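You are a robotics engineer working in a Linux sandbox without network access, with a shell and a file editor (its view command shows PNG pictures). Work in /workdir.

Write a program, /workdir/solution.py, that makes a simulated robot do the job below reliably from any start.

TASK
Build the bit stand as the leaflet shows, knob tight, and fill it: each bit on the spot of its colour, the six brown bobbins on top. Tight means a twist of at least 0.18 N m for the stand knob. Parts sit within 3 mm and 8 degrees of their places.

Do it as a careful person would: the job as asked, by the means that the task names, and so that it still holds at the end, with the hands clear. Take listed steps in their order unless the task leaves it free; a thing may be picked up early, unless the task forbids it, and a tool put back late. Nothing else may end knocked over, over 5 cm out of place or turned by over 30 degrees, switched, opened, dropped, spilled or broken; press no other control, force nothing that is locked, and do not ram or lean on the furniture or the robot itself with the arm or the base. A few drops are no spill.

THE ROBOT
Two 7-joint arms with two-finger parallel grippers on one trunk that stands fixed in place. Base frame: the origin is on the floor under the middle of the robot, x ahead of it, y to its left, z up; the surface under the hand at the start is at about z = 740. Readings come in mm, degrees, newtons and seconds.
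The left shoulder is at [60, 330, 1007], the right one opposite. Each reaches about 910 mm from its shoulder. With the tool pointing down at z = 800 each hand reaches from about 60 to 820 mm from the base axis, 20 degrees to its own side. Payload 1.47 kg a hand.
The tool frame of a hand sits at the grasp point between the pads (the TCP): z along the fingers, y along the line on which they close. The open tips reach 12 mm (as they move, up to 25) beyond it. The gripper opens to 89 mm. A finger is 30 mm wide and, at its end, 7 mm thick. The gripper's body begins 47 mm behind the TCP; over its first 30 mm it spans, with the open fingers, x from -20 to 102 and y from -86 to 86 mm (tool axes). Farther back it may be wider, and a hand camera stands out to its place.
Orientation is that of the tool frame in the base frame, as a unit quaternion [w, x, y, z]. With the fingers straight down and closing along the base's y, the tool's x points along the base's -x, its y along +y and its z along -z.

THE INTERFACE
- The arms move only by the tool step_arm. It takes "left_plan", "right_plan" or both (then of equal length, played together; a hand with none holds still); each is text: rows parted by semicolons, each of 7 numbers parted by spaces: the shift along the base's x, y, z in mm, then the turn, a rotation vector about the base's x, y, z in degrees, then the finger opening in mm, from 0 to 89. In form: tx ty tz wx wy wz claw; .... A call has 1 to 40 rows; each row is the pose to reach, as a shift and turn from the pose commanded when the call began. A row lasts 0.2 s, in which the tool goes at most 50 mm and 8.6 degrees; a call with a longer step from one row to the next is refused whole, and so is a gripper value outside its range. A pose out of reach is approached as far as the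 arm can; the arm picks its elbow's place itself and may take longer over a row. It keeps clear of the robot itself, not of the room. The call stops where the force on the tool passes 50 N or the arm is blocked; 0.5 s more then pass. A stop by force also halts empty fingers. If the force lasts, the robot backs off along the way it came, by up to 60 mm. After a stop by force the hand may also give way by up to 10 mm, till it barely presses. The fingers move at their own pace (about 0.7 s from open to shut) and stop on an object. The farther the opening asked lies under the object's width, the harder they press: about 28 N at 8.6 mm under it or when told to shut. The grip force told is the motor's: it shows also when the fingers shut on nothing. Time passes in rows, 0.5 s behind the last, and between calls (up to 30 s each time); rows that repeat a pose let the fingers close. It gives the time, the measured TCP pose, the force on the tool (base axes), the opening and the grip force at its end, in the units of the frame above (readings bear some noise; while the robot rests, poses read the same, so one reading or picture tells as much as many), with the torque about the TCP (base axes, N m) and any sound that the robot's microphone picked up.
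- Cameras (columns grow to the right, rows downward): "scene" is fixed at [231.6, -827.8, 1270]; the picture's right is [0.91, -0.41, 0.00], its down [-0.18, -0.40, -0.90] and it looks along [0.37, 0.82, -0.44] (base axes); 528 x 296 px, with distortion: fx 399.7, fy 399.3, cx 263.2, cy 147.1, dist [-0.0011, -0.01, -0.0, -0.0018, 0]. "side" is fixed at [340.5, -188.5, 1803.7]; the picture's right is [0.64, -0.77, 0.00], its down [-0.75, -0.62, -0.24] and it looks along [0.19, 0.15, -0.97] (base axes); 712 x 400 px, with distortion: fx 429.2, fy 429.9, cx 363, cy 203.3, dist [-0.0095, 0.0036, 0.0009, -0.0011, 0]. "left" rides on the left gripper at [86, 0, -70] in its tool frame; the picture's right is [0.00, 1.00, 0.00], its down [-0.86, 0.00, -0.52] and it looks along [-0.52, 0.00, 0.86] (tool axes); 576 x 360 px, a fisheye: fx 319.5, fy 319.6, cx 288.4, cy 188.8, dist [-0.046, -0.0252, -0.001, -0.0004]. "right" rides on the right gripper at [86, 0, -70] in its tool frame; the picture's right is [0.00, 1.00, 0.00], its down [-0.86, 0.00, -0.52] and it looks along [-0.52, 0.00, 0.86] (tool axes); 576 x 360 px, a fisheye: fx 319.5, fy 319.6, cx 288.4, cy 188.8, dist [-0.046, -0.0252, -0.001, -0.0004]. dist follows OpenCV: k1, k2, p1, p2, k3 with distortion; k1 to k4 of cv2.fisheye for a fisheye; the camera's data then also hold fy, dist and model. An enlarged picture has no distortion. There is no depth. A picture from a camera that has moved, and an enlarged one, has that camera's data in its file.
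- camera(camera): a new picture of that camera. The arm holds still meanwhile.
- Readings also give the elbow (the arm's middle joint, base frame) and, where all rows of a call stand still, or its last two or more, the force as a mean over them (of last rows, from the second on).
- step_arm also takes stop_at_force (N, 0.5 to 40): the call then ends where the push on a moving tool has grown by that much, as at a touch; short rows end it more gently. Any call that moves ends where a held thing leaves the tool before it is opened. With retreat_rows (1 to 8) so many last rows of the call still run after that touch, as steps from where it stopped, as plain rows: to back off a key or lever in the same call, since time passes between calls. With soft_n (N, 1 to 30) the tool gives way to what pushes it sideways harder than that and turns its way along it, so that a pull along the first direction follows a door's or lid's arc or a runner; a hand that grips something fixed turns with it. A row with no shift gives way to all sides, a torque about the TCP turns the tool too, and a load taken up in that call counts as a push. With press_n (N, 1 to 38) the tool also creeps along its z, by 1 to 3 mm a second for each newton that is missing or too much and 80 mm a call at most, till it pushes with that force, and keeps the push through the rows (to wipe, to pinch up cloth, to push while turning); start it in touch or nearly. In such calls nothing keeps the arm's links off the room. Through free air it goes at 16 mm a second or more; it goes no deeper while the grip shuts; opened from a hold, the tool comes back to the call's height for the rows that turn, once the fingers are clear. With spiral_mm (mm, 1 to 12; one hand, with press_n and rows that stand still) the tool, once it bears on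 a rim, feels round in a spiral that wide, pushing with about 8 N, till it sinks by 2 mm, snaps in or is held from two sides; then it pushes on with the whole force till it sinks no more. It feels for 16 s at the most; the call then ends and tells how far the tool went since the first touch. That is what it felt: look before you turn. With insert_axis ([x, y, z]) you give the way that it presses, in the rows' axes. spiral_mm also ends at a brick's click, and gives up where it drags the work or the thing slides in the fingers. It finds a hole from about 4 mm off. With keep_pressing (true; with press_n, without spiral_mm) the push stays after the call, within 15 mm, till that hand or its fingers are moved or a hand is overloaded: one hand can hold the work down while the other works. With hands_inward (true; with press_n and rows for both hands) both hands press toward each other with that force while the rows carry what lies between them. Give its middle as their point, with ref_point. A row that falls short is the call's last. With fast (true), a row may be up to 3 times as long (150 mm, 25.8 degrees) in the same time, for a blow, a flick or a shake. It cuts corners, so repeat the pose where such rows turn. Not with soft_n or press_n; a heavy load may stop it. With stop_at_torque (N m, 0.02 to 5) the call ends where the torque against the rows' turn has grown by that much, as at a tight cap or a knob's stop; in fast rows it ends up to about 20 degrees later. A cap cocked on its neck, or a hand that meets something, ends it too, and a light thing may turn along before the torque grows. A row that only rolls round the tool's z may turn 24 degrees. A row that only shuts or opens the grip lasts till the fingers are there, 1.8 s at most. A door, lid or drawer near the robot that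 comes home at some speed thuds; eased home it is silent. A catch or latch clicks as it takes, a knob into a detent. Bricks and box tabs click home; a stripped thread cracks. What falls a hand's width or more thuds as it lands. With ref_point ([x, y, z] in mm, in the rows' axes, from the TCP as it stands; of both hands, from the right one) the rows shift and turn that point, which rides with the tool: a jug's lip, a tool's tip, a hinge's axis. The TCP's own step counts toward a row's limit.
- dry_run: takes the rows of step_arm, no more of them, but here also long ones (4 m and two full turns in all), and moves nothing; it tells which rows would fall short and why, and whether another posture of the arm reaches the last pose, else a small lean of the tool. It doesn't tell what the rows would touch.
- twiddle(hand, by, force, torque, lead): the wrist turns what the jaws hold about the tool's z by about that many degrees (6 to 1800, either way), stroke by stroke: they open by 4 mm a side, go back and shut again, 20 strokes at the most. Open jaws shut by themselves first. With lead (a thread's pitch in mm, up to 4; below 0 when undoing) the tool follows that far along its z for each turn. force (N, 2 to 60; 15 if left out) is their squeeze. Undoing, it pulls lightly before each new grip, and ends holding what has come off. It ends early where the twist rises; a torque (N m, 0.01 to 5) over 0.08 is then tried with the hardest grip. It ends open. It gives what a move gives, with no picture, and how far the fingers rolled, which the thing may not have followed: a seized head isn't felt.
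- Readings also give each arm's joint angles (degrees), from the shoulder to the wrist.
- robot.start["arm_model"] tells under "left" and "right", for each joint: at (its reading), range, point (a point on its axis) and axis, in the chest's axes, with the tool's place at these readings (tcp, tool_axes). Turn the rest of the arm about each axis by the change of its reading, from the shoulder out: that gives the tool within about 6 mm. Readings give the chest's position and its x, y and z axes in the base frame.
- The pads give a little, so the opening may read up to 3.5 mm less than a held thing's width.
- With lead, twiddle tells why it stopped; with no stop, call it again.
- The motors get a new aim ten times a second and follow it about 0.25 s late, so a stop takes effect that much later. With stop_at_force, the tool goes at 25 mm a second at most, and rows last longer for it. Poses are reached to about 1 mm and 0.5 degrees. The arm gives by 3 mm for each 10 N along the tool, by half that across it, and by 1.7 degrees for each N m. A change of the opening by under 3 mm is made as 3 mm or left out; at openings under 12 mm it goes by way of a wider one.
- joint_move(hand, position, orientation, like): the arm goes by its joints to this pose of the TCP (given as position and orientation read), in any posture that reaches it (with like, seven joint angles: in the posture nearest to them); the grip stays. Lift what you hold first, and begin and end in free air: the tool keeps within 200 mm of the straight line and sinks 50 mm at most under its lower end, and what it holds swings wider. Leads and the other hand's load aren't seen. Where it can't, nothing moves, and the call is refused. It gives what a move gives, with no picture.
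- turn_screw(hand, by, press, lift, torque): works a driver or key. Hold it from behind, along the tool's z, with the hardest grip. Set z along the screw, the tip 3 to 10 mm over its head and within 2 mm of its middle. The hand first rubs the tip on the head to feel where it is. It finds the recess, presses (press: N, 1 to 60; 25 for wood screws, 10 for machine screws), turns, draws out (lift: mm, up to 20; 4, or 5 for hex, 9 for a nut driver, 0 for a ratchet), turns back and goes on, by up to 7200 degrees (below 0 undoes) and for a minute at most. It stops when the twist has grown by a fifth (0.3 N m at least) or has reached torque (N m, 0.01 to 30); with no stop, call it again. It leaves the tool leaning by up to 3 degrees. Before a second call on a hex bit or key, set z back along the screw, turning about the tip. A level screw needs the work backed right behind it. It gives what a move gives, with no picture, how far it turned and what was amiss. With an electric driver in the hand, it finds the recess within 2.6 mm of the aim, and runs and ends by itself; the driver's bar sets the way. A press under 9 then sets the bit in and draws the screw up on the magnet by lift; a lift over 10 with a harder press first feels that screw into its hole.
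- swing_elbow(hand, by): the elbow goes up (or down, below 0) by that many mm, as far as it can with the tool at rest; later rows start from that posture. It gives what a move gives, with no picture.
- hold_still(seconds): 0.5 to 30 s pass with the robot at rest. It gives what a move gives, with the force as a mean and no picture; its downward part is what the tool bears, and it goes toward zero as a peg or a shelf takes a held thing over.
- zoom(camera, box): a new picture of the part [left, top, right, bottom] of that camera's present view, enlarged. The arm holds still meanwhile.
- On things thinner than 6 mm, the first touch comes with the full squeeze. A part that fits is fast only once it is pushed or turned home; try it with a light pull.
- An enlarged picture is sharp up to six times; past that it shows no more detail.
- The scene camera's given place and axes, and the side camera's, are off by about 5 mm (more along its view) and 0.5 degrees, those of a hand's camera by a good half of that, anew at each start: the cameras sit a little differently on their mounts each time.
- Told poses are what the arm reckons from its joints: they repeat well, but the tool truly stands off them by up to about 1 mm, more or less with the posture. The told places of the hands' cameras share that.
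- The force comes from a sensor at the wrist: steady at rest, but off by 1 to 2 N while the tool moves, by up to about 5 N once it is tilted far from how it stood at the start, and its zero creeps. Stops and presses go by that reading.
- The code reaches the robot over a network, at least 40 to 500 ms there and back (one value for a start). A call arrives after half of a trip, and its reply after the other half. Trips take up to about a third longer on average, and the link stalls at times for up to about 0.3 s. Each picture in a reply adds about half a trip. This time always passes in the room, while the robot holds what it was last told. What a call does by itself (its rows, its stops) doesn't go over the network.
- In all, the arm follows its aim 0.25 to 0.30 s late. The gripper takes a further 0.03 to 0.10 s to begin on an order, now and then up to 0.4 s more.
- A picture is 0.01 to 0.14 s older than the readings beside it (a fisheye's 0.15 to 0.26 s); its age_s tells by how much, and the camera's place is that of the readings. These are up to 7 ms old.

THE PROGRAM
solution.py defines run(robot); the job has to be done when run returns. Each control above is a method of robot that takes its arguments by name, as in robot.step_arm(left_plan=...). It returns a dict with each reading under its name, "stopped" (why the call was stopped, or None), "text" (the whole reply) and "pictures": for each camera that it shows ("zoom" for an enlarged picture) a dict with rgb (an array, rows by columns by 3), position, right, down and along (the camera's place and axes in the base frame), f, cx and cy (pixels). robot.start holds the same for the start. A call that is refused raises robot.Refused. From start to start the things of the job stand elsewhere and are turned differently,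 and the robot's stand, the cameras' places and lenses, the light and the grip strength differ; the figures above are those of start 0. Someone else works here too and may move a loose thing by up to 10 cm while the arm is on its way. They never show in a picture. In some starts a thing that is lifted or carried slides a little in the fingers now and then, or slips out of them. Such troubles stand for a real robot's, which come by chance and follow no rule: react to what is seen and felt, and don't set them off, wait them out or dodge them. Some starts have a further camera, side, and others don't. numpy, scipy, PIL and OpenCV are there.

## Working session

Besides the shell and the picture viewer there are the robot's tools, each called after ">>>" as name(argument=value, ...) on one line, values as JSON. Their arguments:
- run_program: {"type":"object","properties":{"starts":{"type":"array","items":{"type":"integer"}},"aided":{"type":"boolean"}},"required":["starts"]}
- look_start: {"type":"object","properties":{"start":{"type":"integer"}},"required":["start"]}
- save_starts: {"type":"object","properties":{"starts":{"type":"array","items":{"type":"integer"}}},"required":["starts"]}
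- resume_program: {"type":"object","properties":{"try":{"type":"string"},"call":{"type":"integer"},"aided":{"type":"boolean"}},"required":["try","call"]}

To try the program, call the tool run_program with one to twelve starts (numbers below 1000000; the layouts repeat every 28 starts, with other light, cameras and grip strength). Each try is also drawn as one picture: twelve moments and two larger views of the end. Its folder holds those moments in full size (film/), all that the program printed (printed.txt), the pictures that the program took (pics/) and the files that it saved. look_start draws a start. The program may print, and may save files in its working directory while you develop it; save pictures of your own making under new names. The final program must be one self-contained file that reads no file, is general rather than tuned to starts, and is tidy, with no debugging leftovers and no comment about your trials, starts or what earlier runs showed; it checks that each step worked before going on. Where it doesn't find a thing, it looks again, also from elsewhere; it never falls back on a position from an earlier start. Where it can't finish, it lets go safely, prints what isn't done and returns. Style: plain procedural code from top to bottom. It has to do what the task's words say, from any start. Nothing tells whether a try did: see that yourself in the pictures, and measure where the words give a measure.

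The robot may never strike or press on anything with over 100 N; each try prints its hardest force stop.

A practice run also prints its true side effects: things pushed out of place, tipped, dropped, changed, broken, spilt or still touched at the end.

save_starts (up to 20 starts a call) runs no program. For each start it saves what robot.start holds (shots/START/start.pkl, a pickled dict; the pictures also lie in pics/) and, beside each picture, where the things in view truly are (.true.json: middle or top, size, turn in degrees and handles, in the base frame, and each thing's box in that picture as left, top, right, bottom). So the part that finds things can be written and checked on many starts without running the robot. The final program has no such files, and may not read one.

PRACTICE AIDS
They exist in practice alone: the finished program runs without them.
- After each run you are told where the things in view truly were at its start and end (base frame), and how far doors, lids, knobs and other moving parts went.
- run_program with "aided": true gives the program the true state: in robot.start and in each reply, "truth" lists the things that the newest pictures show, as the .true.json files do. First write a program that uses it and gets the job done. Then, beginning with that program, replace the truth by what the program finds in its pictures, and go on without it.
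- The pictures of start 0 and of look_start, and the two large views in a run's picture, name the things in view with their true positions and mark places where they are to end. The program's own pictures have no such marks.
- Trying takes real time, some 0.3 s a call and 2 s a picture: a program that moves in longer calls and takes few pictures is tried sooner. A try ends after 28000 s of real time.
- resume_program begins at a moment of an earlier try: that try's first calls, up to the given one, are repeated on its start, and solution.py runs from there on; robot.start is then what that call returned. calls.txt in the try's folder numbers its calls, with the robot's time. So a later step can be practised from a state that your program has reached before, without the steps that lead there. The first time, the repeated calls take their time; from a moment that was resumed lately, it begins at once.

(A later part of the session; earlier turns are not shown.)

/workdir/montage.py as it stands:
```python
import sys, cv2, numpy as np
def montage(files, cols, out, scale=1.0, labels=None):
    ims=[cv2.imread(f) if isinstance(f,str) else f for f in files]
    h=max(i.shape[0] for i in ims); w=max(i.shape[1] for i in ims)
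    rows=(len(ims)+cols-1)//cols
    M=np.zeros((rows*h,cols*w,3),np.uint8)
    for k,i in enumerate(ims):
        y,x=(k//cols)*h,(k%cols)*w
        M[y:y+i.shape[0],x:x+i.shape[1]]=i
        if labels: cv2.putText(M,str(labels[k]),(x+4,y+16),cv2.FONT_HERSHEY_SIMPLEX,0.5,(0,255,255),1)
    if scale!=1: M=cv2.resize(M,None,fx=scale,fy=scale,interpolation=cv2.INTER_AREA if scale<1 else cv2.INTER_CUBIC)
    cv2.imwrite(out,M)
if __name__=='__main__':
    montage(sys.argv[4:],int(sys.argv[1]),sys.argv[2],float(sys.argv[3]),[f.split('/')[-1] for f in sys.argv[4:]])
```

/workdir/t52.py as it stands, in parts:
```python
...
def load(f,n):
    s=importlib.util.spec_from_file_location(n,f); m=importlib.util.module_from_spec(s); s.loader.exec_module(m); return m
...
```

```bash
cd /workdir; cat src/h_act.py
```

```text
# ---------------------------------------------------------------- picking up and putting down

HOVER = 32.0  # height above a grasp from which the part is measured once more
KNOB_TORQUE = 0.26  # N m
AIMS = (-0.6, -0.6, -0.6, -2.0, 0.8, -1.3, 0.1)  # beyond a socket's middle, along the line of sight, for one push after another


def aligned(R, axis, wanted):
    """The rotation R, turned by the least amount that brings the axis onto the wanted one."""
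    return Rotation.align_vectors([wanted], [axis])[0].as_matrix() @ R


def angle_between(one, another):
    return np.degrees(np.arccos(np.clip(one @ another, -1, 1)))


def look_at(hand, part):
    middle = part.p - 16 * part.R[:, 2] * (part.kind not in ("spacer", "knob"))
    return look(hand, middle, 130 if part.kind == "tier" else 72)


def ready(hand, width):
    rise(hand)
    set_claw(hand, width)


def hover_over(part, hand, grip, p, R):
    """Brings the open hand over a grasp and measures the part from there."""
    ready(hand, grip.width + 2 * FINGER_GAP)
    travel(hand, p + HOVER * UP, R)
    if (R @ grip.R)[:, 2] @ part.R[:, 2] < 0:
        part = changed(part, R=part.R @ turn([180, 0, 0]))
    view, seen = look_at(hand, part), part
    for leeway in (2.5, 1):
        tilts = freedom(turns=(leeway, leeway, leeway * (part.kind == "tier")), axes=seen.R)
        seen = refit([view], seen, np.vstack([freedom((leeway, leeway, 0)), tilts]))
    if seen.score < 0.4 or length(seen.p - part.p) > 10:
        raise Setback(f"the {part.kind} part is not where it was")
    return seen


def take_hold(part, hand, grip):
    """From just above the part: lowers the hand around it and grips it."""
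    R = pose(hand)[1]
    R = aligned(R, R @ grip.R[:, 2], part.R[:, 2])
    p = part.p - R @ grip.p
    glide(hand, p + HOVER * UP, R)
    feel_down(hand, pose(hand)[0][2] - p[2])
    held = within(*pose(hand), part)
    if not on_pads(held.p + grip.station * held.R[:, 2]) or pose(hand)[0][2] > p[2] + 5:
        bump(hand)
    held.p[1] = -grip.station * held.R[1, 2]
    set_claw(hand, 0)
    rig.grip = changed(grip, hand=hand, p=held.p, R=held.R)


def on_pads(point):
    return abs(point[0]) < 15.5 and point[2] < 24


def pick(part, hand, grip):
    take_hold(part, hand, grip)
    nudge(hand, 50 * UP)
    check_grip()


def held_part(view=None):
    return out_of(*((view.tcp, view.tool) if view else pose(rig.grip.hand)), rig.grip)


def lower_end(part):
    return part.p - WAIST[part.kind] * part.R[:, 2]


def mouth_of(seat):
    return lower_end(seat) + (SOCKET_HEIGHT - SOCKET_FLOOR) * UP


def held_tip():
    return lower_end(held_part())


def still_held():
    return opening(rig.grip.hand) > rig.grip.width - 7


def side_view():
    """The parked hand's view of the held part, lined up by the holding fingers, and the finger that stands before the part."""
    hand = rig.grip.hand
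    p, R = pose(hand)
    view = look(open_wide(other(hand)), p + 20 * R[:, 2], 120, wait=0)
    facing = R[:, 1] @ unit(view.eye - p)
    far, near = [points for points, _ in finger_shape(opening(hand))[2:]][::1 if facing > 0 else -1]
    seen, _, score = fit([view], [(far, 1), (near, 2)], p, R, freedom((3, 3, 0), axes=frame(p - view.eye)))
    if abs(facing) > 0.4 and score > 0.35:
        return changed(view, eye=view.eye + p - seen), near @ R.T + p
    return None, None


def check_grip(view=None, side=None, finger=None):
    """Makes sure that the part is still in the fingers, and measures how it sits there.
    The hand's own view tells little along its line of sight; for that there is the side view."""
    grip = rig.grip
    if not still_held():
        raise Setback(f"the {grip.kind} part is not in the fingers")
    view = view or look_at(grip.hand, held_part())
    part, shape = held_part(view), None
    if not grip.station and grip.kind in HEADS:
        limit = np.array([99, opening(grip.hand) / 2, 99])  # the pads sink into the head
        shape = [((np.clip(placed(grip, points), -limit, limit) - grip.p) @ grip.R, rank) for points, rank in SHAPES[grip.kind]]
    tilts = freedom(turns=(3, 1, 3), axes=view.tool)
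    seen = refit([view], part, np.vstack([freedom((1.2, 1.2, 0), axes=frame(part.p - view.eye)), tilts]), shape=shape)
    slid = refit([view], part, across_sight(view, part, 3.5, 9, 3), shape=shape)
    if slid.score > seen.score + 0.12:
        seen = slid
    if seen.score < 0.3:
        raise Setback(f"the {grip.kind} part is not to be seen in the fingers")
    if side:
        turned = refit([side], seen, freedom((1.5, 0, 1.5), (0, 6, 0), view.tool), [finger])
        both = refit([view, side], turned, freedom((1, 0.5, 1), (1, 1, 1), view.tool), [finger], shape)
        if turned.score > 0.35 and both.score > seen.score - 0.1:
            seen = both
    held = within(view.tcp, view.tool, seen)
    rig.grip = changed(grip, p=held.p, R=held.R)


def sight_tip(views):
    """Finds the end of the held bit's shank by the edges that two views have in common there, and tilts the grip to suit."""
    grip, ends = rig.grip, np.arange(-3, 3.01, 0.1)

    def clarity(spots, normals):
        marks = []
        for view in views:
            part = held_part(view)
            axes = frame(lower_end(part) - view.eye, -part.R[:, 2])[:, :2].T
            points = lower_end(part) + (spots + ends[:, None, None] * [1, 0]) @ axes
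            jump = length(np.subtract(*(seen_at(view, points + step * normals @ axes) for step in (0.3, -0.3))))
            marks.append(jump / (jump + 0.1))
        return np.sqrt(np.prod(marks, 0))

    def flanks(start, end):
        left, right = (clarity(np.linspace([start, k * SHANK], [end, k * SHANK], 9), np.array([0, k])).mean(1) for k in (-1, 1))
        return np.sqrt(left * right)
    around = heading(np.arange(-60, 61, 20))[:, :2]
    cap = np.exp(np.log(clarity(1.4 * around - [1.15, 0], around) + 0.03).mean(1))
    merit = cap + flanks(-2.6, -1) - 0.6 * flanks(0.6, 2.2) - 0.015 * ends ** 2
    surplus, sight = ends[merit.argmax()], unit(lower_end(grip) - CAMERA_AT)
    if merit.max() > 1.05 and abs(surplus) > 0.35:
        tilt = np.degrees(surplus / WAIST[grip.kind] / max(-sight @ grip.R[:, 2], 0.4))
        rig.grip = changed(grip, R=turn(tilt * unit(np.cross(grip.R[:, 2], sight))) @ grip.R)


def release():
    """Opens the fingers a little; gives the part as it was let go."""
    part = held_part()
    rig.grip, world.last_seen = None, part.p
    set_claw(part.hand, part.width + 2 * FINGER_GAP)
    return part


def put_down(hands):
    """Lays the held part on a free place, so that one of these hands can pick it up for fitting."""
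    hand = rig.grip.hand
    for _ in range(3):
        merit, p, R = best_resting(hand, resting_places(held_part(), hands), rig.grip)
        if merit == -np.inf:
            break
        try:
            travel(hand, p + 15 * UP, R)
            if feel_down(hand, 17, force=2) > 7:
                part = release()
                world.parts.insert(0, Record(kind=part.kind, p=part.p, R=part.R, trust=0.9))
                return rise(hand)
        except Surprise:
            find_stand()
        world.snags.append(p + R @ rig.grip.p)
    raise Setback(f"the {rig.grip.kind} part cannot be put down as it is held")


def shove(part, hand, p, R, stroke):
    ready(hand, 0)
    travel(hand, p, R)
    play(hand, rows_to(hand, p + stroke, stride=4), stop_at_force=4)
    world.last_seen = part.p = part.p + flat(pose(hand)[0] - p) - 6 * unit(stroke)
    nudge(hand, -3 * unit(stroke))
    rise(hand)


def let_go():
    """After a setback: sets down what a hand may still hold, and takes the hands up."""
    rig.busy = None
    if rig.grip and still_held():
        hand = rig.grip.hand
        try:
            put_down(HANDS)
        except Setback as setback:
            print("setting it down as it is:", setback)
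    if rig.grip and still_held():
        try:
            travel(hand, at_height(free_spots(held_part())[0][0], world.table + 130), pose(hand)[1])
        except Setback as setback:
            print("setting it down right here:", setback)
        feel_down(hand, pose(hand)[0][2] - world.table - 15, force=2)
        release()
    if rig.grip:
        world.last_seen, rig.grip = pose(rig.grip.hand)[0], None
    for hand in sorted(HANDS, key=lambda hand: -pose(hand)[0][2]):
        rise(hand)


# ---------------------------------------------------------------- fitting parts to the stand

def upright_at(point, R, tolerance=0.0):
    """The tool pose, near the rotation R, that holds the part upright with its lower end at this point."""
    axis = R @ rig.grip.R[:, 2]
    if angle_between(axis, UP) > tolerance:
        R = aligned(R, axis, UP)
    return point - R @ lower_end(rig.grip), R


def steer(point, **options):
    """Takes the held part's lower end to a point nearby."""
    hand = rig.grip.hand
    p, R = upright_at(point, pose(hand)[1], 1.5)
    if length(turn_between(pose(hand)[1], R)) > 10:
        raise Surprise(f"the {rig.grip.kind} part has turned in the fingers")
    glide(hand, p, R, **options)


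def screens_in(view, but=None):
    parts = [part for part in fitted() if part.kind != but] + ([held_part(view)] if rig.grip else [])
    return [body for part in parts for body in bodies(part)] + [placed(world.base, ROD_SHAPE[0][0])]


def sight_stand(views, on_tier, base):
    """The base's pose from these views of its sockets or of the tier's, near the given pose."""
    mount, shape = base, BASE_SHAPE
    if on_tier:
        mount, shape = out_of(base.p, base.R, job_of("tier")), SHAPES["tier"]
    screens = screens_in(views[-1], "tier" if on_tier else None)
    p, R, score = fit(views, shape, mount.p, mount.R, freedom((2, 2, 0.8), (0, 0, 1.2)), screens)
    if score < 0.35:
        raise Surprise("the stand is not where it was")
    base = out_of(p, R, within(mount.p, mount.R, base))
    base.R = spin(azimuth(base.R[:, 0]))
    world.base = changed(base, p=at_height(base.p, world.base.p[2]))
    return base


def sight_mouth(view, mouth):
    """A socket's mouth as the view shows it near the given place, or None if it is hidden."""
    ways = freedom((0.7, 0.7, 0), axes=frame(mouth - view.eye))
    distance = length(flat(mouth - view.eye))
    nearer = [part for part in fitted() if part.kind in HEADS and length(flat(part.p - view.eye)) < distance]
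    screens = [body for part in [held_part(view)] + nearer for body in bodies(part)]
    mouth, _, score = fit([view], socket_shape(-SOCKET_HEIGHT * UP), mouth, np.eye(3), ways, screens, (1, 0.3))
    return mouth if score > 0.45 else None


def sight_socket(job):
    """From high over the socket: brings the held bit's tip just over its mouth; gives that mouth and the line of sight."""
    hand, on_tier = rig.grip.hand, job.kind == "brown"
    first = look(hand, mouth_of(seat_of(job)) + 25 * UP, 150)
    check_grip(first, *side_view())
    base = sight_stand([first], on_tier, world.base)
    steer(placed(base, mouth_of(job)) + 6 * UP, stop_at_force=4)
    view = look(hand, placed(base, mouth_of(job)) + 18 * UP, 80)
    check_grip(view)
    sight_tip([first, view])
    expected = placed(sight_stand([first, view], on_tier, base), mouth_of(job))
    mouth = sight_mouth(view, expected)
    mouth = expected if mouth is None else mouth
    return mouth, (mouth - view.eye) / length(flat(mouth - view.eye))


def push_in(mouth):
    """Lowers the bit slowly and yieldingly, so that the socket's funnel can guide it; tells how deep its tip got."""
    sunk = (mouth - held_tip())[2]
    for _ in range(4):
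        depth, stride = (9, 0.4) if sunk < 5 else (19, 1.2)
        gain = feel_down(rig.grip.hand, depth - sunk, force=9, stride=stride, soft_n=1.5)
        sunk = (mouth - held_tip())[2]
        if not 0.8 < sunk < SOCKET_HEIGHT - 0.5 or gain < 0.3:
            break
    return sunk


def beside_socket(mouth):
    """Whether the held bit is seen to pass behind the socket's far rim or before its brass wall."""
    view = look(rig.grip.hand, mouth, 50)
    mouth = sight_mouth(view, mouth)
    if mouth is None:
        return False
    sight = (mouth - view.eye) / length(flat(mouth - view.eye))

    def strips(asides, heights):
        return seen_at(view, mouth + grid(asides, heights) @ np.array([np.cross(UP, sight), UP]))
    rim = np.arange(-1.5 * sight[2], 0.5 - 4.9 * sight[2], 0.1)
    crossing = length((strips([-0.4, 0, 0.4], rim + 0.25) - strips([-0.4, 0, 0.4], rim - 0.25)).mean(0)).max()
    left, middle, right = tint(view, strips([-2.8, 0, 2.8], np.arange(-8, -3.4, 0.5)))[..., 1].mean(1)
    return min(left, right) < -0.35 and (crossing > 0.45 or middle > min(left, right) + 0.35)


def insert_bit(job, R):
    """Steers the held bit's tip over its socket by sight and pushes it home; gives its seat as it was sighted.
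    After a miss, the height at which the tip struck tells how far it is off along the line of sight."""
    hand, amends = rig.grip.hand, 0.0
    travel(hand, *upright_at(mouth_of(seat_of(job)) + SIGHTING * UP, R))
    for aim in AIMS:
        mouth, sight = sight_socket(job)
        if length(flat(mouth - held_tip())) < 2.5:
            for _ in range(2):
                if length(flat(mouth + (aim + amends) * sight - held_tip())) > 0.6:
                    steer(mouth + (aim + amends) * flat(sight) + 4 * UP)
            sunk = push_in(mouth)
            if sunk > 5 and not beside_socket(mouth):
                return changed(job, p=mouth - mouth_of(job) + job.p, R=np.eye(3))
            surplus = sunk - SOCKET_HEIGHT * (sunk > 5)
            amends = np.clip(surplus / -sight[2], -2.5, 2.5) * (abs(surplus) < 2.2)
        nudge(hand, (mouth + SIGHTING * UP - held_tip())[2] * UP)
    raise Setback(f"the {job.name} does not go into its socket")


def find_rod(job, R):
    """Sights the top of the rod from two sides, past the held part; gives where it is."""
    hand, top = rig.grip.hand, world.base.p + ROD_HEIGHT * UP
    p, R = upright_at(top + 22 * UP, R)
    stations = p - unit(flat(R[:, 0])) * (55 if job.kind == "tier" else 10) + np.outer([-50, -25, 0, 25, 50], R[:, 1])
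    stations = stations[postures(hand, stations, np.array([R] * 5))[1] > 5][:4]
    if len(stations) < 2:
        raise Setback("the rod cannot be sighted from here")
    travel(hand, stations[0], R)
    views = [look(hand, top - 25 * UP, 90)]
    glide(hand, stations[-1], R)
    views.append(look(hand, top - 25 * UP, 90))
    parts = [changed(part, p=part.p - world.base.p) for part in fitted() if part.kind in SEATS]
    shape = ROD_SHAPE + [(body, 4) for part in parts for body in bodies(part)[:2]]
    foot, _, score = fit(views, shape, world.base.p, np.eye(3), freedom((2.5, 2.5, 1)), bodies(held_part(views[-1])))
    if score < 0.35:
        raise Surprise("the stand is not where it was")
    world.base.p = at_height(foot, world.base.p[2])
    return foot + ROD_HEIGHT * UP


def set_on_rod(job, R):
    """Brings the held part's hole down over the top of the rod; gives where that top is."""
    top = find_rod(job, R)
    steer(top + 15 * UP)
    check_grip()
    steer(top + 6 * UP)
    if length(flat(top - held_tip())) > 0.5:
        steer(top + 5 * UP)
    feel_down(rig.grip.hand, 20)
    return top


def slide_down_rod(job, R):
    hand, top = rig.grip.hand, set_on_rod(job, R)
    if (top - held_tip())[2] < 5:
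        play(hand, np.zeros((2, 6)), press_n=8, spiral_mm=5, insert_axis=[0, 0, -1])
    if (top - held_tip())[2] < 5:
        raise Surprise(f"the {job.name} does not go onto the rod")
    seat = changed(job, p=top - ROD_HEIGHT * UP + job.p, R=held_part().R)
    feel_down(hand, (held_part().p - seat.p)[2] + 2, force=6, soft_n=4)
    return seat


def run_down(hand, seat):
    """Turns the knob till it stands its torque without giving any more; tells whether it came to that."""
    rig.grip = None
    for _ in range(7):
        reply = command("twiddle", hand=hand, by=1800, force=15, torque=KNOB_TORQUE, lead=THREAD_PITCH)
        rig.claw[hand], seat.p = opening(hand), at_height(pose(hand)[0], seat.p[2])
        if "torque" not in (reply["stopped"] or ""):
            knob = opening(hand) > girth("knob") and seen_in_seat([look_at(hand, seat)], seat)
            if not knob:
                raise Surprise("the knob is not on the rod")
            nudge(hand, np.clip((knob.p - pose(hand)[0])[2] + 13, -5, 0) * UP)
        elif abs(reply["fingers rolled"]) < 10:
            return True
    return False


def tighten(job, seat):
    """Screws the gripped knob tight while the other hand holds the base."""
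    hand, helper = rig.grip.hand, other(rig.grip.hand)
    p, R = plan_steadying(helper)
    rig.busy = hand
    ready(helper, 0)
    travel(helper, p - STAND_OFF * R[:, 2], R)
    try:
        glide(helper, p, stop_at_force=4)
        feel_down(helper, 10)
        play(helper, np.zeros((4, 6)), press_n=14, insert_axis=[0, 0, -1], keep_pressing=True)
        world.stand_known = False
        job.tight = run_down(hand, seat)
    finally:
        nudge(helper, 6 * UP)
        glide(helper, p - STAND_OFF * R[:, 2])
        park(helper)
        rig.busy = None


def screw_on_knob(job, R):
    seat = changed(job, p=set_on_rod(job, R) - ROD_HEIGHT * UP + job.p, R=np.eye(3))
    if abs(rig.grip.p[0]) > 1.5:
        knob = release()
        take_hold(knob, knob.hand, grip_of("knob", 0, 17 * UP))
    tighten(job, seat)
    return seat


def seen_in_seat(views, seat, highest=10):
    """The part as the views show it at its seat or up to this much above, or None if it is not there."""
    ways = np.vstack([freedom((0.6, 0.6, 2.5)), freedom(turns=(1.5, 1.5, 5 * (seat.kind == "tier")))])
    screens = [solid([(-1, 4.9), (SOCKET_HEIGHT, 4.9)]) + lower_end(seat)] * (seat.kind in HEADS)
    screens += [body for part in fitted() if part.step > max(seat.step, 1) for body in bodies(part)]
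    fits = [refit(views, changed(seat, p=seat.p + lift * UP), ways, screens) for lift in np.arange(0, highest + 1, 5)]
    seen = max(fits, key=lambda part: part.score)
    borne_out = seen.score > 0.53 or (seen.score > 0.44 and (seat.kind == "tier" or mean_credit(views, seen) > 0.38))
    return seen if borne_out and length(flat(seen.p - seat.p)) < 3 and seen.p[2] > seat.p[2] - 4 else None


def inspect(job):
    """Looks from above whether the job's part is at or above its seat."""
    seat = seat_of(job)
    highest = ROD_HEIGHT - SEATS[job.kind] if job.kind in SEATS else SOCKET_HEIGHT
    return seen_in_seat(stereo(seat.p, 170), seat, highest)


def accept(job, seen, seat):
    """Counts the job as done if its part was seen right down in its seat."""
    job.done = bool(seen) and seen.p[2] < seat.p[2] + 2 and (job.kind != "knob" or job.tight)
    if job.done:
        world.last_seen = None
        if job.kind == "tier":
            turn_tier(seen.R)
    return job.done


def leave_in_seat(job, seat, hand):
    """Lets go of the part and looks whether it sits in its place."""
    if rig.grip:
        release()
    nudge(hand, 25 * UP)
    seen = seen_in_seat([look_at(hand, seat)], seat)
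    rise(hand)
    if not accept(job, seen, seat):
        raise Surprise(f"the {job.name} is not right in its place")


def press_home(job, part, hand, grip):
    """Grips a part that stands high in its place, or a knob that is not tight, and finishes the work."""
    seat = changed(job, p=at_height(part.p, seat_of(job).p[2]), R=part.R)
    take_hold(part, hand, grip)
    try:
        if job.kind == "knob":
            tighten(job, seat)
        else:
            feel_down(hand, (part.p - seat.p)[2] + 7, force=min(9 + 3 * job.setbacks, 20), soft_n=3)
    finally:
        if rig.grip:
            release()
    leave_in_seat(job, seat, hand)


def fit_part(job):
    """Puts the held part in its place on the stand."""
    hand = rig.grip.hand
    way = {"spacer": slide_down_rod, "tier": slide_down_rod, "knob": screw_on_knob}.get(job.kind, insert_bit)
    for attempts_left in (2, 1, 0):
        merit, _, R = best_fitting(hand, job, rig.grip)
        if merit == -np.inf:
            raise Setback(f"the {job.name} cannot be fitted as it is held")
        job.tried = True
        try:
            seat = way(job, R)
        except Surprise as surprise:
            if not (attempts_left and rig.grip):
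                raise
            print(f"{job.name}: {surprise}")
            find_stand()
        else:
            return leave_in_seat(job, seat, hand)
```

```bash
cd /workdir; cat src/i_job.py; cat trial.py
```

```text
# ---------------------------------------------------------------- the job

MOST_ROUNDS = 18  # for one job


def list_jobs():
    """The leaflet's parts with their steps, each with its pose in the base's own frame."""
    jobs = [Record(kind=colour, name=colour + " bit", step=i // 5, p=BASE_SOCKETS[SPOTS.index(colour)] + SOCKET_FLOOR * UP)
            for i, colour in enumerate(LOWER_BITS)]
    jobs += [Record(kind=kind, name=kind, step=2 + i, p=height * UP) for i, (kind, height) in enumerate(SEATS.items())]
    jobs += [Record(kind="brown", name="brown bobbin", step=5, p=foot + (SEATS["tier"] + SOCKET_FLOOR) * UP)
             for foot in TIER_SOCKETS]
    return [changed(job, p=job.p + WAIST[job.kind] * UP, R=np.eye(3), tried=False, tight=False, done=False, rounds=0, setbacks=0)
            for job in jobs]


def gap_between(one, another):
    ours, theirs = (placed(part, np.vstack(SKINS[part.kind]))[::5] for part in (one, another))
    return length(ours[:, None] - theirs).min()


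def thought_away(jobs, plan):
    """What a plan gives if the parts of these done jobs are thought away."""
    for job in jobs:
        job.done = False
    try:
        return plan()
    finally:
        for job in jobs:
            job.done = True


def lay_aside(part, grasp, job=None):
    """Moves a loose part, or the seated part of a done job, to a free place."""
    seen = hover_over(part, *grasp)
    forget(part)
    if job:
        job.done, job.tried = False, True
    pick(seen, *grasp[:2])
    if job:
        job.tried = False
    put_down(HANDS)
    world.last_seen = None


def fewest_barring(jobs, plan):
    """As few of these done jobs as must be thought away for a plan to succeed, the first ones by preference."""
    if not jobs or not thought_away(jobs, plan):
        return []
    for job in jobs[::-1]:
        rest = [one for one in jobs if one is not job]
        jobs = rest if rest and thought_away(rest, plan) else jobs
    return jobs


def unseat_for(part, ways):
    """For a part that fell onto the stand: takes out one of the seated bits that bar one of these ways; tells whether it did."""
    seated = [job for job in world.jobs if job.done and job.kind in HEADS and seat_of(job).p[2] > part.p[2] - 10]
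    seated = sorted(seated, key=lambda job: gap_between(part, seat_of(job)))[:7]
    for way in ways:
        for job in fewest_barring(seated, way):
            bit = seat_of(job)
            grasp = thought_away([job], lambda: plan_shifting(bit, resting_places(bit, HANDS)))
            if grasp:
                lay_aside(bit, grasp, job)
                return True
    return False


def on_stand(part):
    return length(flat(part.p - world.base.p)) < BASE_RADIUS


def make_room(part):
    """Frees a hemmed-in part: lays a neighbour aside, or else shoves the part itself."""
    stroke = plan_shove(part)
    ways = [lambda: carrying_grasps(part, by_shank=False),
            lambda: part.kind in HEADS and carrying_grasps(part, by_shank=True),
            lambda: plan_shove(part)]
    if on_stand(part) and unseat_for(part, ways[:1] if stroke else ways):
        return
    for near in sorted((near for near in loose_parts() if near is not part), key=lambda near: gap_between(part, near)):
        grasp = gap_between(part, near) < (15 if stroke else 60) and plan_shifting(near, resting_places(near, HANDS))
        if grasp:
            return lay_aside(near, grasp)
    if not stroke:
        raise Setback(f"the {part.kind} part is hemmed in")
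    shove(part, *stroke)


def work_on(job):
    """One round of a job: its part is fitted, or driven home, or laid out so that it can be gripped for fitting."""
    part = inspect(job) if job.tried else None
    if accept(job, part, seat_of(job)):
        return
    job.tried = bool(part)
    part = part or locate(job.kind)
    for _ in range(3):
        hands, fitting = plan_fitting(part, job)
        if job.tried and not fitting:
            raise Setback(f"the {job.name} cannot be gripped in its place")
        grasp = fitting or plan_shifting(part, resting_places(part, hands))
        if not grasp:
            return make_room(part)
        world.last_seen = part.p
        world.misses.append((part.kind, part.p))
        seen = hover_over(part, *grasp)
        as_planned = length(seen.p - part.p) < 3.5 and abs(seen.R[:, 2] @ part.R[:, 2]) > np.cos(np.radians(8))
        part.p, part.R = seen.p, seen.R
        if as_planned:
            break
    if job.tried:
        return press_home(job, part, *grasp[:2])
    pick(part, *grasp[:2])
    forget(part)
    world.misses.pop()
    if fitting:
        fit_part(job)
    else:
        put_down(hands)


def attempt(action, *arguments, times=3):
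    """Repeats an action till it works, each time a little differently; tells whether it did."""
    for _ in range(times):
        try:
            action(*arguments)
            return True
        except TROUBLES as setback:
            print(setback)
            world.doubt = min(world.doubt + 0.5, 1.5)
    return False


def pursue(job):
    """Works on a job till it is done, or has had three more setbacks while its part is not in the way of the others."""
    world.last_seen, patience = None, job.setbacks + 3
    while not job.done and job.rounds < MOST_ROUNDS:
        if job.setbacks >= patience and not any(part.kind == job.kind and on_stand(part) for part in loose_parts()):
            return
        job.rounds += 1
        world.doubt = min(0.3 * job.setbacks, 1.5)
        try:
            if not world.stand_known:
                find_stand()
            work_on(job)
        except TROUBLES as setback:
            print(f"{job.name}: {setback}")
            job.setbacks += 1
            world.stand_known &= not isinstance(setback, Surprise)
            attempt(let_go)


def do_jobs():
    """Does the jobs step by step, the far bobbins first; one that keeps failing waits for the others of its step."""
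    while True:
        step = min((job.step for job in world.jobs if not job.done), default=None)
        waiting = [job for job in world.jobs if job.step == step and not job.done and job.rounds < MOST_ROUNDS]
        if not waiting:
            return
        pursue(min(waiting, key=lambda job: (job.setbacks // 3, -seat_of(job).p[0] * (job.kind == "brown"))))


def review():
    """Looks the stand over; a bit that is not in its socket is taken up again as a job."""
    world.doubt = 0
    views = find_stand()
    for job in world.jobs:
        if job.done and job.kind in HEADS and not (seen_in_seat(views, seat_of(job), 0) or inspect(job)):
            job.done, job.tried = False, True


def run(robot):
    connect(robot)
    world.jobs, world.parts, world.misses, world.snags, world.bumps = list_jobs(), [], [], [], []
    world.doubt, world.chance, world.stand_known = 0.0, np.random.default_rng(0), True
    if attempt(get_bearings, times=5):
        do_jobs()
        attempt(review)
        do_jobs()
    for hand in HANDS:
        attempt(park, hand)
    for job in world.jobs:
        if not job.done:
            print("not done:", job.name)
"dev wrapper around main: logs, keeps annotated pictures and a pickle of state per call"
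import sys; sys.path.insert(0,'/workdir')
from dev import *
import dev, main as M, copy
import json
OPT=json.load(open('/workdir/opt.json'))
MAIN=[None]
def nice(x):
    if isinstance(x,M.Record): return '<'+' '.join(f'{k}={nice(v) if k!="R" else nice(v[:,2])}' for k,v in vars(x).items() if k in('kind','p','R','score','lean','station','hand'))+'>'
    if isinstance(x,(list,tuple)): return '['+', '.join(nice(v) for v in x[:8])+']'
    if isinstance(x,float): return '%.2f'%x
    if isinstance(x,np.ndarray) and x.shape==(3,3): return 'z'+str(x[:,2])
    return str(x)
def hook(robot):
    depth=[0]; pend=[]
    def flush():
        while pend:
            v,name=pend.pop(0); keep(name,v.dbg); del v.dbg
    look0=M.look
    def look(hand,target,span,**k):
        v=look0(hand,target,span,**k); v.n=robot.n; v.box=[rgb_of(v)]; v.name=f'{robot.n:04d}_{sys._getframe(1).f_code.co_name}'; save(v); return v
    def save(v):
        os.makedirs('dbg',exist_ok=True); cv2.imwrite(f'dbg/{v.name}.jpg',v.box[0],[cv2.IMWRITE_JPEG_QUALITY,85])
    M.look=look
    fit0=M.fit
    def fit(views,shape,p,R,ways,screens=(),scales=(1,.3,.1)):
        r=fit0(views,shape,p,R,ways,screens,scales); who=sys._getframe(1).f_code.co_name
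        if who=='refit': who=sys._getframe(2).f_code.co_name
        if who not in('detect','find_tier','<genexpr>','seen_in_seat','find_slab','find_leaflet'):
            print(f'      fit {who} n{[v.n for v in views][-3:]} d{r[0]-p} t{M.turn_between(R,r[1])} s{r[2]:.2f}')
            v=views[-1]; v.k=getattr(v,'k',0)+1; draw(v,shape,r[0],r[1],v.box[0],[(0,255,0),(0,0,255),(255,255,0),(255,0,255)][(v.k-1)%4],screens); save(v)
        return r
    M.fit=fit
    def wrap(name,after=None):
        f=getattr(M,name)
        def g(*a,**k):
            t=time.time(); r=f(*a,**k); 
            if after: after(r,a,time.time()-t)
            return r
        setattr(M,name,g)
    def stock(r,a,t):
        print(f'   stock {t:.1f}s',' '.join(f'{p.kind}{p.score*100:.0f}@{p.p[0]:.0f},{p.p[1]:.0f},{p.p[2]:.0f}/{p.R[2,2]:.1f}' for p in r if p.score>.55))
        for v in a[0]:
            for p in r:
                if p.score>.55: draw(v,M.SHAPES[p.kind],p.p,p.R,v.box[0])
            save(v)
    wrap('take_stock',stock)
    wrap('plan_fitting',lambda r,a,t:print(f'   plan_fitting {t:.1f}s',nice(a[0]),nice(r)))
    wrap('plan_shifting',lambda r,a,t:print(f'   plan_shifting {t:.1f}s',nice(r)))
    wrap('seen_in_seat',lambda r,a,t:print('      seat',a[1].kind,r and (r.p-a[1].p,round(r.score,2))) or r and [ (draw(v,M.SHAPES[r.kind],r.p,r.R,v.box[0]),save(v)) for v in a[0]])
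    wrap('check_grip',lambda r,a,t:print('      grip',nice(M.rig.grip)))
    wrap('calibrate_on_base',lambda r,a,t:print('   cal',a[0],M.rig.offset[a[0]],M.rig.wood[a[0]],r))
    f0=M.feel_down
    def feel_down(*a,**k):
        r=f0(*a,**k); L=sys._getframe(1).f_locals
        if 'mouth' in L: print('      sunk',L['mouth']-M.held_tip())
        return r
    M.feel_down=feel_down
    w0=M.work_on
    def work_on(job):
        print(f'=== {job.name} call {robot.n} t{M.rig.readings["t"]:.0f} real {time.time()-T0:.0f} cpu {time.process_time():.0f}')
        os.makedirs('state',exist_ok=True); pickle.dump((vars(M.world),{k:v for k,v in vars(M.rig).items() if k in('offset','wood','claw','grip','busy')}),open(f'state/{robot.n}.pkl','wb'))
        try: return w0(job)
        except M.Setback: raise
        except Exception: print('BUG',traceback.format_exc()); raise
    M.work_on=work_on
    wrap('beside_socket',lambda r,a,t:print('      beside',r))
    s0=M.sight_tip
    def sight_tip(views):
        b=M.lower_end(M.rig.grip); s0(views); print('      tip',M.lower_end(M.rig.grip)-b)
    M.sight_tip=sight_tip
    r0=M.review
    def review():
        print(f'=== review call {robot.n}'); r0()
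    M.review=review
    wrap('unseat_for',lambda r,a,t:print(f'   unseat_for {t:.1f}s',r))
    wrap('plan_shove',lambda r,a,t:print(f'   plan_shove {t:.1f}s',nice(r)))
    drops=OPT.get('drops',{}).get(str(start_no()),[]); i0=M.insert_bit
    def insert_bit(job,R):
        k=sum(j.done for j in M.world.jobs)
        if k in drops:
            drops.remove(k); hand=M.rig.grip.hand; m=M.mouth_of(M.seat_of(job))
            M.travel(hand,*M.upright_at(m+M.SIGHTING*M.UP+.35*M.flat(M.world.base.p-m),R))
            print('TEST DROP'); M.set_claw(hand,M.rig.grip.width+12); M.set_claw(hand,0)
        return i0(job,R)
    M.insert_bit=insert_bit
    l0=M.let_go; count=[0]
    def let_go():
        count[0]+=1; l0()
        if count[0]>=OPT.get('setbacks',12): raise Cut('too many setbacks')
    M.let_go=let_go
    robot.deadline=T0+OPT.get('real',3000)
def resume(robot,tag,n):
    import off
    now=robot.start; robot.n=n; c0=M.connect
    def connect(r):
        r.start=pickle.load(open(f'/workdir/shots/{tag.split("_")[1]}/start.pkl','rb')); c0(r); M.rig.readings.update(now)
    M.connect=connect; M.get_bearings=lambda: off.restore(tag,n)
def run(robot):
    global T0; T0=time.time()
    robot=begin(robot); hook(robot)
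    if OPT.get('resume'): resume(robot,*OPT['resume'])
    try: (MAIN[0] or M.run)(robot)
    except (Exception,Cut): print(traceback.format_exc())
    print(f'END calls {robot.n} real {time.time()-T0:.0f} cpu {time.process_time():.0f}')
```

```bash
cd /workdir; cat lg.py mm.py off.py; python lg.py 24_23 100-235 | cut -c1-330 | head -70
```

```text
"lg.py run_start lo hi : compact log between calls"
import sys,glob,re
d=sorted(glob.glob(f'/workdir/runs/{sys.argv[1].split("_")[0].zfill(3)}_start{sys.argv[1].split("_")[1]}*'))[0]
rs=[tuple(map(int,a.split('-'))) for a in sys.argv[2:]]; n=0
for l in open(d+'/log.txt'):
    m=re.match(r'\s+#(\d+)',l)
    if m: n=int(m[1])
    if any(a<=n<=b for a,b in rs):
        l=re.sub(r'\w+ joints allow.*?\]','',l); l=re.sub(r'; the commanded pose is now.*','',l); l=re.sub(r'\s+',' ',l).replace('[ ','[').replace('step_arm','sa').replace('joint_move','jm').replace('stop_at_force','saf').replace('stopped in row','row').replace('the force on the tool changed by as much as was asked','touch')
        l=re.sub(r'\((left|right) hand\)','',l)
        print(l[:260])
"mm.py run_start n1 n2 ... : montage of dbg pictures (prefix match or a-b range) -> tmp/m.png"
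import sys,glob,os,cv2,numpy as np
d=sorted(glob.glob(f'/workdir/runs/{sys.argv[1].split("_")[0].zfill(3)}_start{sys.argv[1].split("_")[1]}*'))[0]
fs=sorted(glob.glob(d+'/dbg/*.jpg')); sel=[]; W=int(os.environ.get('W',320)); 
for a in sys.argv[2:]:
    name=None
    if ':' in a: a,name=a.split(':')
    lo,hi=map(int,a.split('-')) if '-' in a else (int(a),int(a))
    sel+=[f for f in fs if lo<=int(os.path.basename(f)[:4])<=hi and (not name or name in os.path.basename(f))]
cols=min(len(sel),1280//W); rows=-(-len(sel)//cols); M=np.zeros((rows*W,cols*W,3),np.uint8)
for k,f in enumerate(sel):
    im=cv2.imread(f); s=W/max(im.shape[:2]); im=cv2.resize(im,None,fx=s,fy=s,interpolation=cv2.INTER_AREA if s<1 else cv2.INTER_CUBIC)[:W,:W]
    y,x=k//cols*W,k%cols*W; M[y:y+im.shape[0],x:x+im.shape[1]]=im; cv2.putText(M,os.path.basename(f)[:-4],(x+3,y+13),0,0.45,(0,255,255),1)
cv2.imwrite('/workdir/tmp/m.png',M); print(len(sel))
"offline helpers"
import pickle,numpy as np,cv2,time
import main as M
from main import *
from montage import montage
np.set_printoptions(precision=2,suppress=True,linewidth=200)
def fake(s=0):
    st=pickle.load(open(f'/workdir/shots/{s}/start.pkl','rb')); connect(Record(start=st,Refused=KeyError)); return st
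def rgb_of(view,g=0.7): return np.clip((np.clip(np.exp(view.image)-12,0,255)[...,::-1]/255.)**g*255,0,255).astype(np.uint8).copy()
def draw(view,shape,p,R,im=None,col=(0,255,0),screens=()):
    if im is None: im=rgb_of(view)
    X,N=outline(view,shape,p,R,screens)
    for u,v in project(view,X): cv2.circle(im,(int(round(u)),int(round(v))),0,col,-1)
    return im

import glob,json,re
from PIL import Image
def rundir(tag): return sorted(glob.glob(f'/workdir/runs/{tag.split("_")[0].zfill(3)}_start{tag.split("_")[1]}*'))[0]
def restore(tag,n):
    d=rundir(tag); ks=sorted(int(f.split('/')[-1][:-4]) for f in glob.glob(d+'/state/*.pkl')); k=max([k for k in ks if k<=n] or ks[:1])
    w,r=pickle.load(open(f'{d}/state/{k}.pkl','rb')); world.bumps=[]; vars(world).update(w); vars(rig).update(r)
def picture(tag,n,hand,width):
    zs=[int(l.split()[0]) for l in open(rundir(tag)+'/calls.txt') if l.split()[-1]=='zoom']; fs=sorted(glob.glob(rundir(tag)+'/pics/*_zoom.json'),key=lambda f:int(f.split('/')[-1].split('_')[0]))
    f=fs[zs.index(n-(tag[:2]=='12')*sum(int(k)<n for k in re.findall(r'#(\d+) \w+ REFUSED',open(rundir(tag)+'/log.txt').read())))][:-5]; pic=json.load(open(f+'.json')); pic['rgb']=np.array(Image.open(f+'.png').convert('RGB'))
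    rig.readings[hand+'_grip_width']=width; v=view_of(pic,hand); v.n=n; return v
def nums(s): return np.array(s.split(),float)
def sheet(ims,W=320,labels=None,out='/workdir/tmp/m.png'):
    ims=[cv2.resize(im,None,fx=W/max(im.shape[:2]),fy=W/max(im.shape[:2]),interpolation=cv2.INTER_AREA) for im in ims]; montage(ims,min(len(ims),1280//W),out,1,labels)
 #100 sa r3 t210 p[449.9 -495.3 1015.2] w27.2 g0.1 F[-0.1 0. -0.5] M0.01 J[-33 -5 -3 116 25 79 64] 
 #101 jm l t215 p[449.7 495.3 1015. ] w88.7 g0.0 F[0.1 -0.2 0.5] M0.01 J[-30 -5 -6 116 25 79 64] 
 #102 jm r t217 p[598.3 -254.9 1016.8] w27.2 g0.1 F[-0.1 -0.3 -0.6] M0.04 J[7 -7 0 131 21 23 27] 
 #103 jm r t219 p[431.1 27.7 975. ] w27.2 g0.0 F[0. -0.1 -0.8] M0.04 J[33 -3 17 155 15 -33 -7] 
 #104 sa r6 {'saf': 5} t227 p[430. 26.6 797.4] w27.2 g0.0 F[-0.1 0. -0.5] M0.03 J[35 39 14 148 10 -67 -9] 
 fit hover_over n[106] d[-2.18 0.39 0. ] t[-1.66 1.99 0.08] s0.61 
 fit hover_over n[106] d[-0.01 -0. 0. ] t[-0.04 0.05 0.02] s0.61 
 #107 sa r1 t230 p[429.3 28.6 797.4] w27.2 g0.1 F[0.1 -0.3 -0.6] M0.06 J[35 37 14 148 10 -63 -9] 
 #108 sa r12 {'saf': 3} t234 p[429.1 28. 766.6] w27.2 g0.0 F[-0.2 -0.2 -0.3] M0.02 J[35 44 13 145 9 -67 -9] 
 #109 sa r3 t235 p[429. 28. 766.5] w21.1 g27.8 F[-0.2 -0.4 -0.5] M0.04 J[35 44 13 145 9 -67 -9] 
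 #110 sa r2 t237 p[428.9 28. 816.5] w21.1 g27.9 F[0. 0. -0.9] M0.01 J[34 33 14 150 11 -60 -9] 
 fit check_grip n[112] d[0.35 0.31 0.08] t[1.8 -1.98 -0.03] s0.77 
 fit check_grip n[112] d[0.39 0.34 -0.07] t[1.83 -2.17 -0.05] s0.77 
 grip <kind=grey p=[-9.26 -0.01 14.7 ] R=[-0.53 -0.01 -0.85] lean=30 station=0.00 hand=right> 
 #113 sa r6 t241 p[428.5 28.2 975.4] w21.1 g28.2 F[-0.3 -0.3 -0.9] M0.04 J[33 -4 17 154 15 -28 -8] 
 #114 jm REFUSED it found no way there; nothing moved 
 #114 jm r t243 p[446.7 93.9 991.1] w21.1 g28.0 F[0. -0.3 -0.9] M0.05 J[31 0 17 138 2 -8 -29] 
 #115 jm r t244 p[472.7 108.5 985.1] w21.1 g27.5 F[0. 0. -0.8] M0.03 J[41 5 6 124 -11 14 -50] 
 #116 jm r t246 p[562.7 18.2 975.6] w21.1 g27.8 F[0. 0. -0.8] M-0.01 J[46 19 -2 98 -36 56 -93] 
 #117 sa r6 {'saf': 5} t252 p[563. 18.4 866.6] w21.1 g27.8 F[-0.1 -0.2 -0.4] M0.03 J[45 27 -3 104 -42 44 -84] 
 fit side_view n[120] d[2.95 1.22 -1.63] t[0. 0. 0.] s0.54 
 fit check_grip n[119] d[-0.02 -0.03 -0.05] t[0.35 0.21 0.03] s0.76 
 fit check_grip n[119] d[0.59 -0.31 -0.24] t[0.49 0.53 0. ] s0.76 
 fit check_grip n[120] d[1.13 -0.51 -1.65] t[-0.34 -0.77 0. ] s0.70 
 fit check_grip n[119, 120] d[0.51 -0.26 1.19] t[0.53 0.95 0.03] s0.73 
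 grip <kind=grey p=[-10.51 -0.08 16.1 ] R=[-0.54 -0.01 -0.84] lean=30 station=0.00 hand=right> 
 fit sight_stand n[119] d[-2.02 0.25 0.19] t[0. 0. -0.12] s0.81 
 #121 sa r1 {'saf': 4} t256 p[559.1 19.1 831.6] w21.1 g28.1 F[-0.5 -0.5 -0.8] M0.06 J[46 30 -4 105 -45 41 -80] 
 fit check_grip n[123] d[0.08 0.18 -0.04] t[-0.14 0.53 0.11] s0.77 
 fit check_grip n[123] d[-1.39 0.81 0.38] t[-0.29 -0.12 0. ] s0.80 
 grip <kind=grey p=[-10.49 0.12 16.13] R=[-0.55 -0.01 -0.84] lean=30 station=0.00 hand=right> 
 tip [0. 0. 0.] 
 fit sight_stand n[119, 123] d[-0.02 0.11 0.25] t[0. 0. 0.04] s0.78 
 fit sight_mouth n[123] d[0.11 -0.01 0.21] t[0. 0. 0.] s0.75 
 #124 sa r36 {'saf': 9, 'soft_n': 1.5} t267 p[560.3 18.9 820.7] w21.1 g28.7 F[-0.3 -0.4 -0.5] M0.04 J[46 31 -4 105 -46 40 -79] 
 sunk [-0.59 0.34 5.9 ] 
 #125 sa r11 {'saf': 9, 'soft_n': 1.5} t270 p[560.7 18.9 813.1] w21.1 g28.0 F[-0.3 -0.5 0.2] M0.03 J[46 32 -4 105 -46 39 -78] STOP row 11 : touch; the commanded pose now lies on the row's line, as far along as the tool got 
 sunk [-1.07 0.46 13.46] 
 fit sight_mouth n[127] d[-0.11 0.16 -0.48] t[0. 0. 0.] s0.58 
 beside False 
 #128 sa r3 t273 p[560.8 19. 813.1] w26.9 g0.0 F[-0.2 -0.2 -0.3] M0.03 J[46 32 -4 105 -46 39 -77] 
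 #129 sa r1 t274 p[560.4 19.3 837.5] w26.9 g0.1 F[-0.3 0. -1. ] M0.02 J[46 30 -4 105 -45 42 -80] 
 seat grey (array([0.71, -0.27, -0.39]), 0.79) 
 #132 sa r6 t279 p[560.8 18.8 975.3] w26.9 g0.0 F[0.2 0. -0.8] M0.0 J[44 18 0 99 -37 56 -92] 
=== green bit call 132 t279 real 325 cpu 28 
 #133 sa r3 t281 p[560.9 18.8 975.2] w88.7 g0.2 F[0.4 -0.1 -1. ] M0.0 J[44 18 0 99 -37 56 -92] 
 #134 jm r t284 p[481.3 -375.2 981.3] w88.7 g0.1 F[-0.4 0. -0.9] M0.01 J[-6 -28 0 154 0 23 0] 
 #137 jm r t288 p[701.2 -376. 980.5] w88.7 g0.1 F[-0.1 0. -0.7] M0.02 J[-5 14 1 110 0 25 0] 
 #140 jm r t292 p[702.7 -161.1 980.5] w88.7 g0.0 F[-0.3 -0.1 -0.8] M0.01 J[15 18 0 104 0 26 0] 
 #143 jm r t295 p[515.8 -152. 988.3] w88.7 g0.1 F[-0.2 0.1 -0.7] M0.01 J[18 -11 3 134 1 35 -1] 
 #146 jm r t300 p[450.7 -494.3 1015. ] w88.7 g0.1 F[-0.3 0. -0.8] M-0.01 J[-30 -5 -6 116 25 79 64] 
 #147 jm l t303 p[485. 99.3 980.9] w88.7 g0.0 F[-0.3 -0.2 0.6] M0.04 J[29 -15 0 143 0 21 0] 
 #150 jm l t307 p[703.3 94.1 980.7] w88.7 g0.0 F[0. 0.3 0.7] M-0.01 J[20 22 0 98 0 29 0] 
 #153 jm l t311 p[701.6 310.9 980.6] w88.7 g0.1 F[-0.4 0. 0.4] M0.02 J[1 14 0 110 0 25 0] 
 #156 jm l t316 p[481.9 312. 981.3] w88.7 g0.1 F[-0.3 -0.1 0.5] M0.02 J[2 -28 0 154 1 24 0] 
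 stock 7.3s tier96@579,-121,795/1.0 blue82@736,406,757/-0.0 orange82@805,244,759/0.3 yellow82@698,417,760/-0.0 red80@694,320,759/-1.0 black78@744,230,758/-0.4 brown77@713,109,758/0.2 pink77@647,254,761/0.0 brown75@693,254,761/-0.4 brown74@800,-148,757/-0.2 bro
 #159 jm l t327 p[451. 494.9 1014.9] w88.7 g0.1 F[-0.1 0.5 0.5] M0.01 J[-33 -5 -3 116 25 79 64] 
 #160 jm r t329 p[376.7 -500.1 980.9] w88.7 g0.0 F[-0.3 0.1 -0.8] M0.0 J[-28 -45 0 164 0 30 0] 
 #163 jm r t334 p[593.6 -544.3 980.5] w88.7 g0.1 F[-0.3 -0.1 -1.2] M0.02 J[-23 2 1 125 0 22 0] 
 #166 jm r t339 p[375. -313.7 980.6] w88.7 g0.1 F[-0.2 0.2 -0.5] M0.0 J[-10 -36 -6 152 31 64 -98] 
 #169 jm r t343 p[396. -97.6 980.5] w88.7 g0.1 F[-0.7 0. -0.7] M-0.05 J[24 -17 -3 137 35 58 -97] 
 #172 jm r t350 p[450.4 -494.3 1015.1] w88.7 g0.1 F[-0.6 -0.1 -0.9] M-0.02 J[-26 -5 -10 116 25 79 64] 
 #173 jm l t355 p[385.7 219.2 981.2] w88.7 g0.0 F[0.4 -0.2 0.2] M-0.01 J[8 -30 -6 148 32 62 -97] 
 #176 jm l t360 p[407. 421.6 987.4] w88.7 g0.2 F[0.2 0.1 0.2] M0.01 J[-15 -40 0 156 0 42 0] 
 #179 jm l t364 p[593.4 490.8 981.1] w88.7 g0.1 F[0.2 0.2 0.5] M0.0 J[-15 -1 -2 129 0 22 0] 
 stock 4.6s white86@626,420,756/-0.0 yellow83@699,418,760/0.0 blue80@736,407,757/-0.2 
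green bit: no loose green part is in sight 
=== green bit call 181 t365 real 415 cpu 40 
 #182 jm l t372 p[449.7 495.4 1015.5] w88.7 g0.1 F[0.2 -0.1 0.3] M0.0 J[-25 -5 -11 116 25 79 64] 
 #183 jm r t374 p[471.1 -361. 980.9] w88.7 g0.1 F[-0.9 -0.1 -1. ] M0.03 J[-4 -31 0 156 -1 24 1] 
```

```bash
cd /workdir; grep -n "stock" runs/024_start23/log.txt | head -8 | cut -c1-900; python - <<'E'
import json,glob
f=glob.glob('/workdir/shots/23/pics/*side*.true.json') or glob.glob('/workdir/shots/23/pics/*.true.json')
for x in f[:1]:
    for t in json.load(open(x)):
        if 'cup' in str(t): print(t)
E
```

```text
46:   stock 51.0s tier97@579,-121,795/1.0 brown82@693,254,759/0.0 blue82@736,406,759/0.3 grey82@815,24,760/0.2 brown81@678,-189,755/0.0 red80@695,317,759/-1.0 yellow80@698,417,760/0.0 black79@743,229,755/-0.0 pink76@646,254,761/0.0 orange74@805,244,759/0.3 knob74@700,-269,772/1.0 brown74@713,109,756/0.1 purple72@781,167,760/0.0 brown71@799,-148,759/0.1 brown70@763,-204,756/0.1 brown68@653,-79,758/0.0 white66@626,420,756/-0.0
50:   stock 5.9s grey68@817,24,760/0.0
77:   stock 1.8s grey71@437,32,751/0.0
134:   stock 7.3s tier96@579,-121,795/1.0 blue82@736,406,757/-0.0 orange82@805,244,759/0.3 yellow82@698,417,760/-0.0 red80@694,320,759/-1.0 black78@744,230,758/-0.4 brown77@713,109,758/0.2 pink77@647,254,761/0.0 brown75@693,254,761/-0.4 brown74@800,-148,757/-0.2 brown74@678,-189,755/-0.0 purple72@781,167,760/-0.4 brown71@762,-203,758/0.2 knob68@700,-269,772/1.0 white67@626,420,756/0.0 brown66@652,-79,755/-0.0 spacer60@611,-211,766/1.0
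144:   stock 4.6s white86@626,420,756/-0.0 yellow83@699,418,760/0.0 blue80@736,407,757/-0.2
157:   stock 8.1s tier94@579,-121,795/1.0 red83@695,318,759/-1.0 blue82@736,406,759/0.3 orange82@805,244,758/0.2 yellow81@699,417,760/0.0 black79@743,229,755/-0.0 pink79@646,254,761/0.1 brown77@678,-189,755/0.0 brown76@693,255,761/-0.4 brown74@713,109,756/0.2 knob73@700,-269,772/1.0 purple72@781,167,760/-0.4 brown72@800,-148,758/0.0 white68@626,420,756/-0.0 brown68@652,-79,755/0.0 brown67@763,-204,756/0.2
160:   stock 3.0s black79@744,230,755/-0.0 brown70@713,111,757/-0.4 brown67@692,252,761/-0.3 purple55@658,130,781/0.1
185:   stock 1.7s orange74@805,245,756/0.1 green59@765,301,758/0.2
```

```bash
cd /workdir; W=320 python mm.py 24_23 132-235:peer
```

```text
26
```

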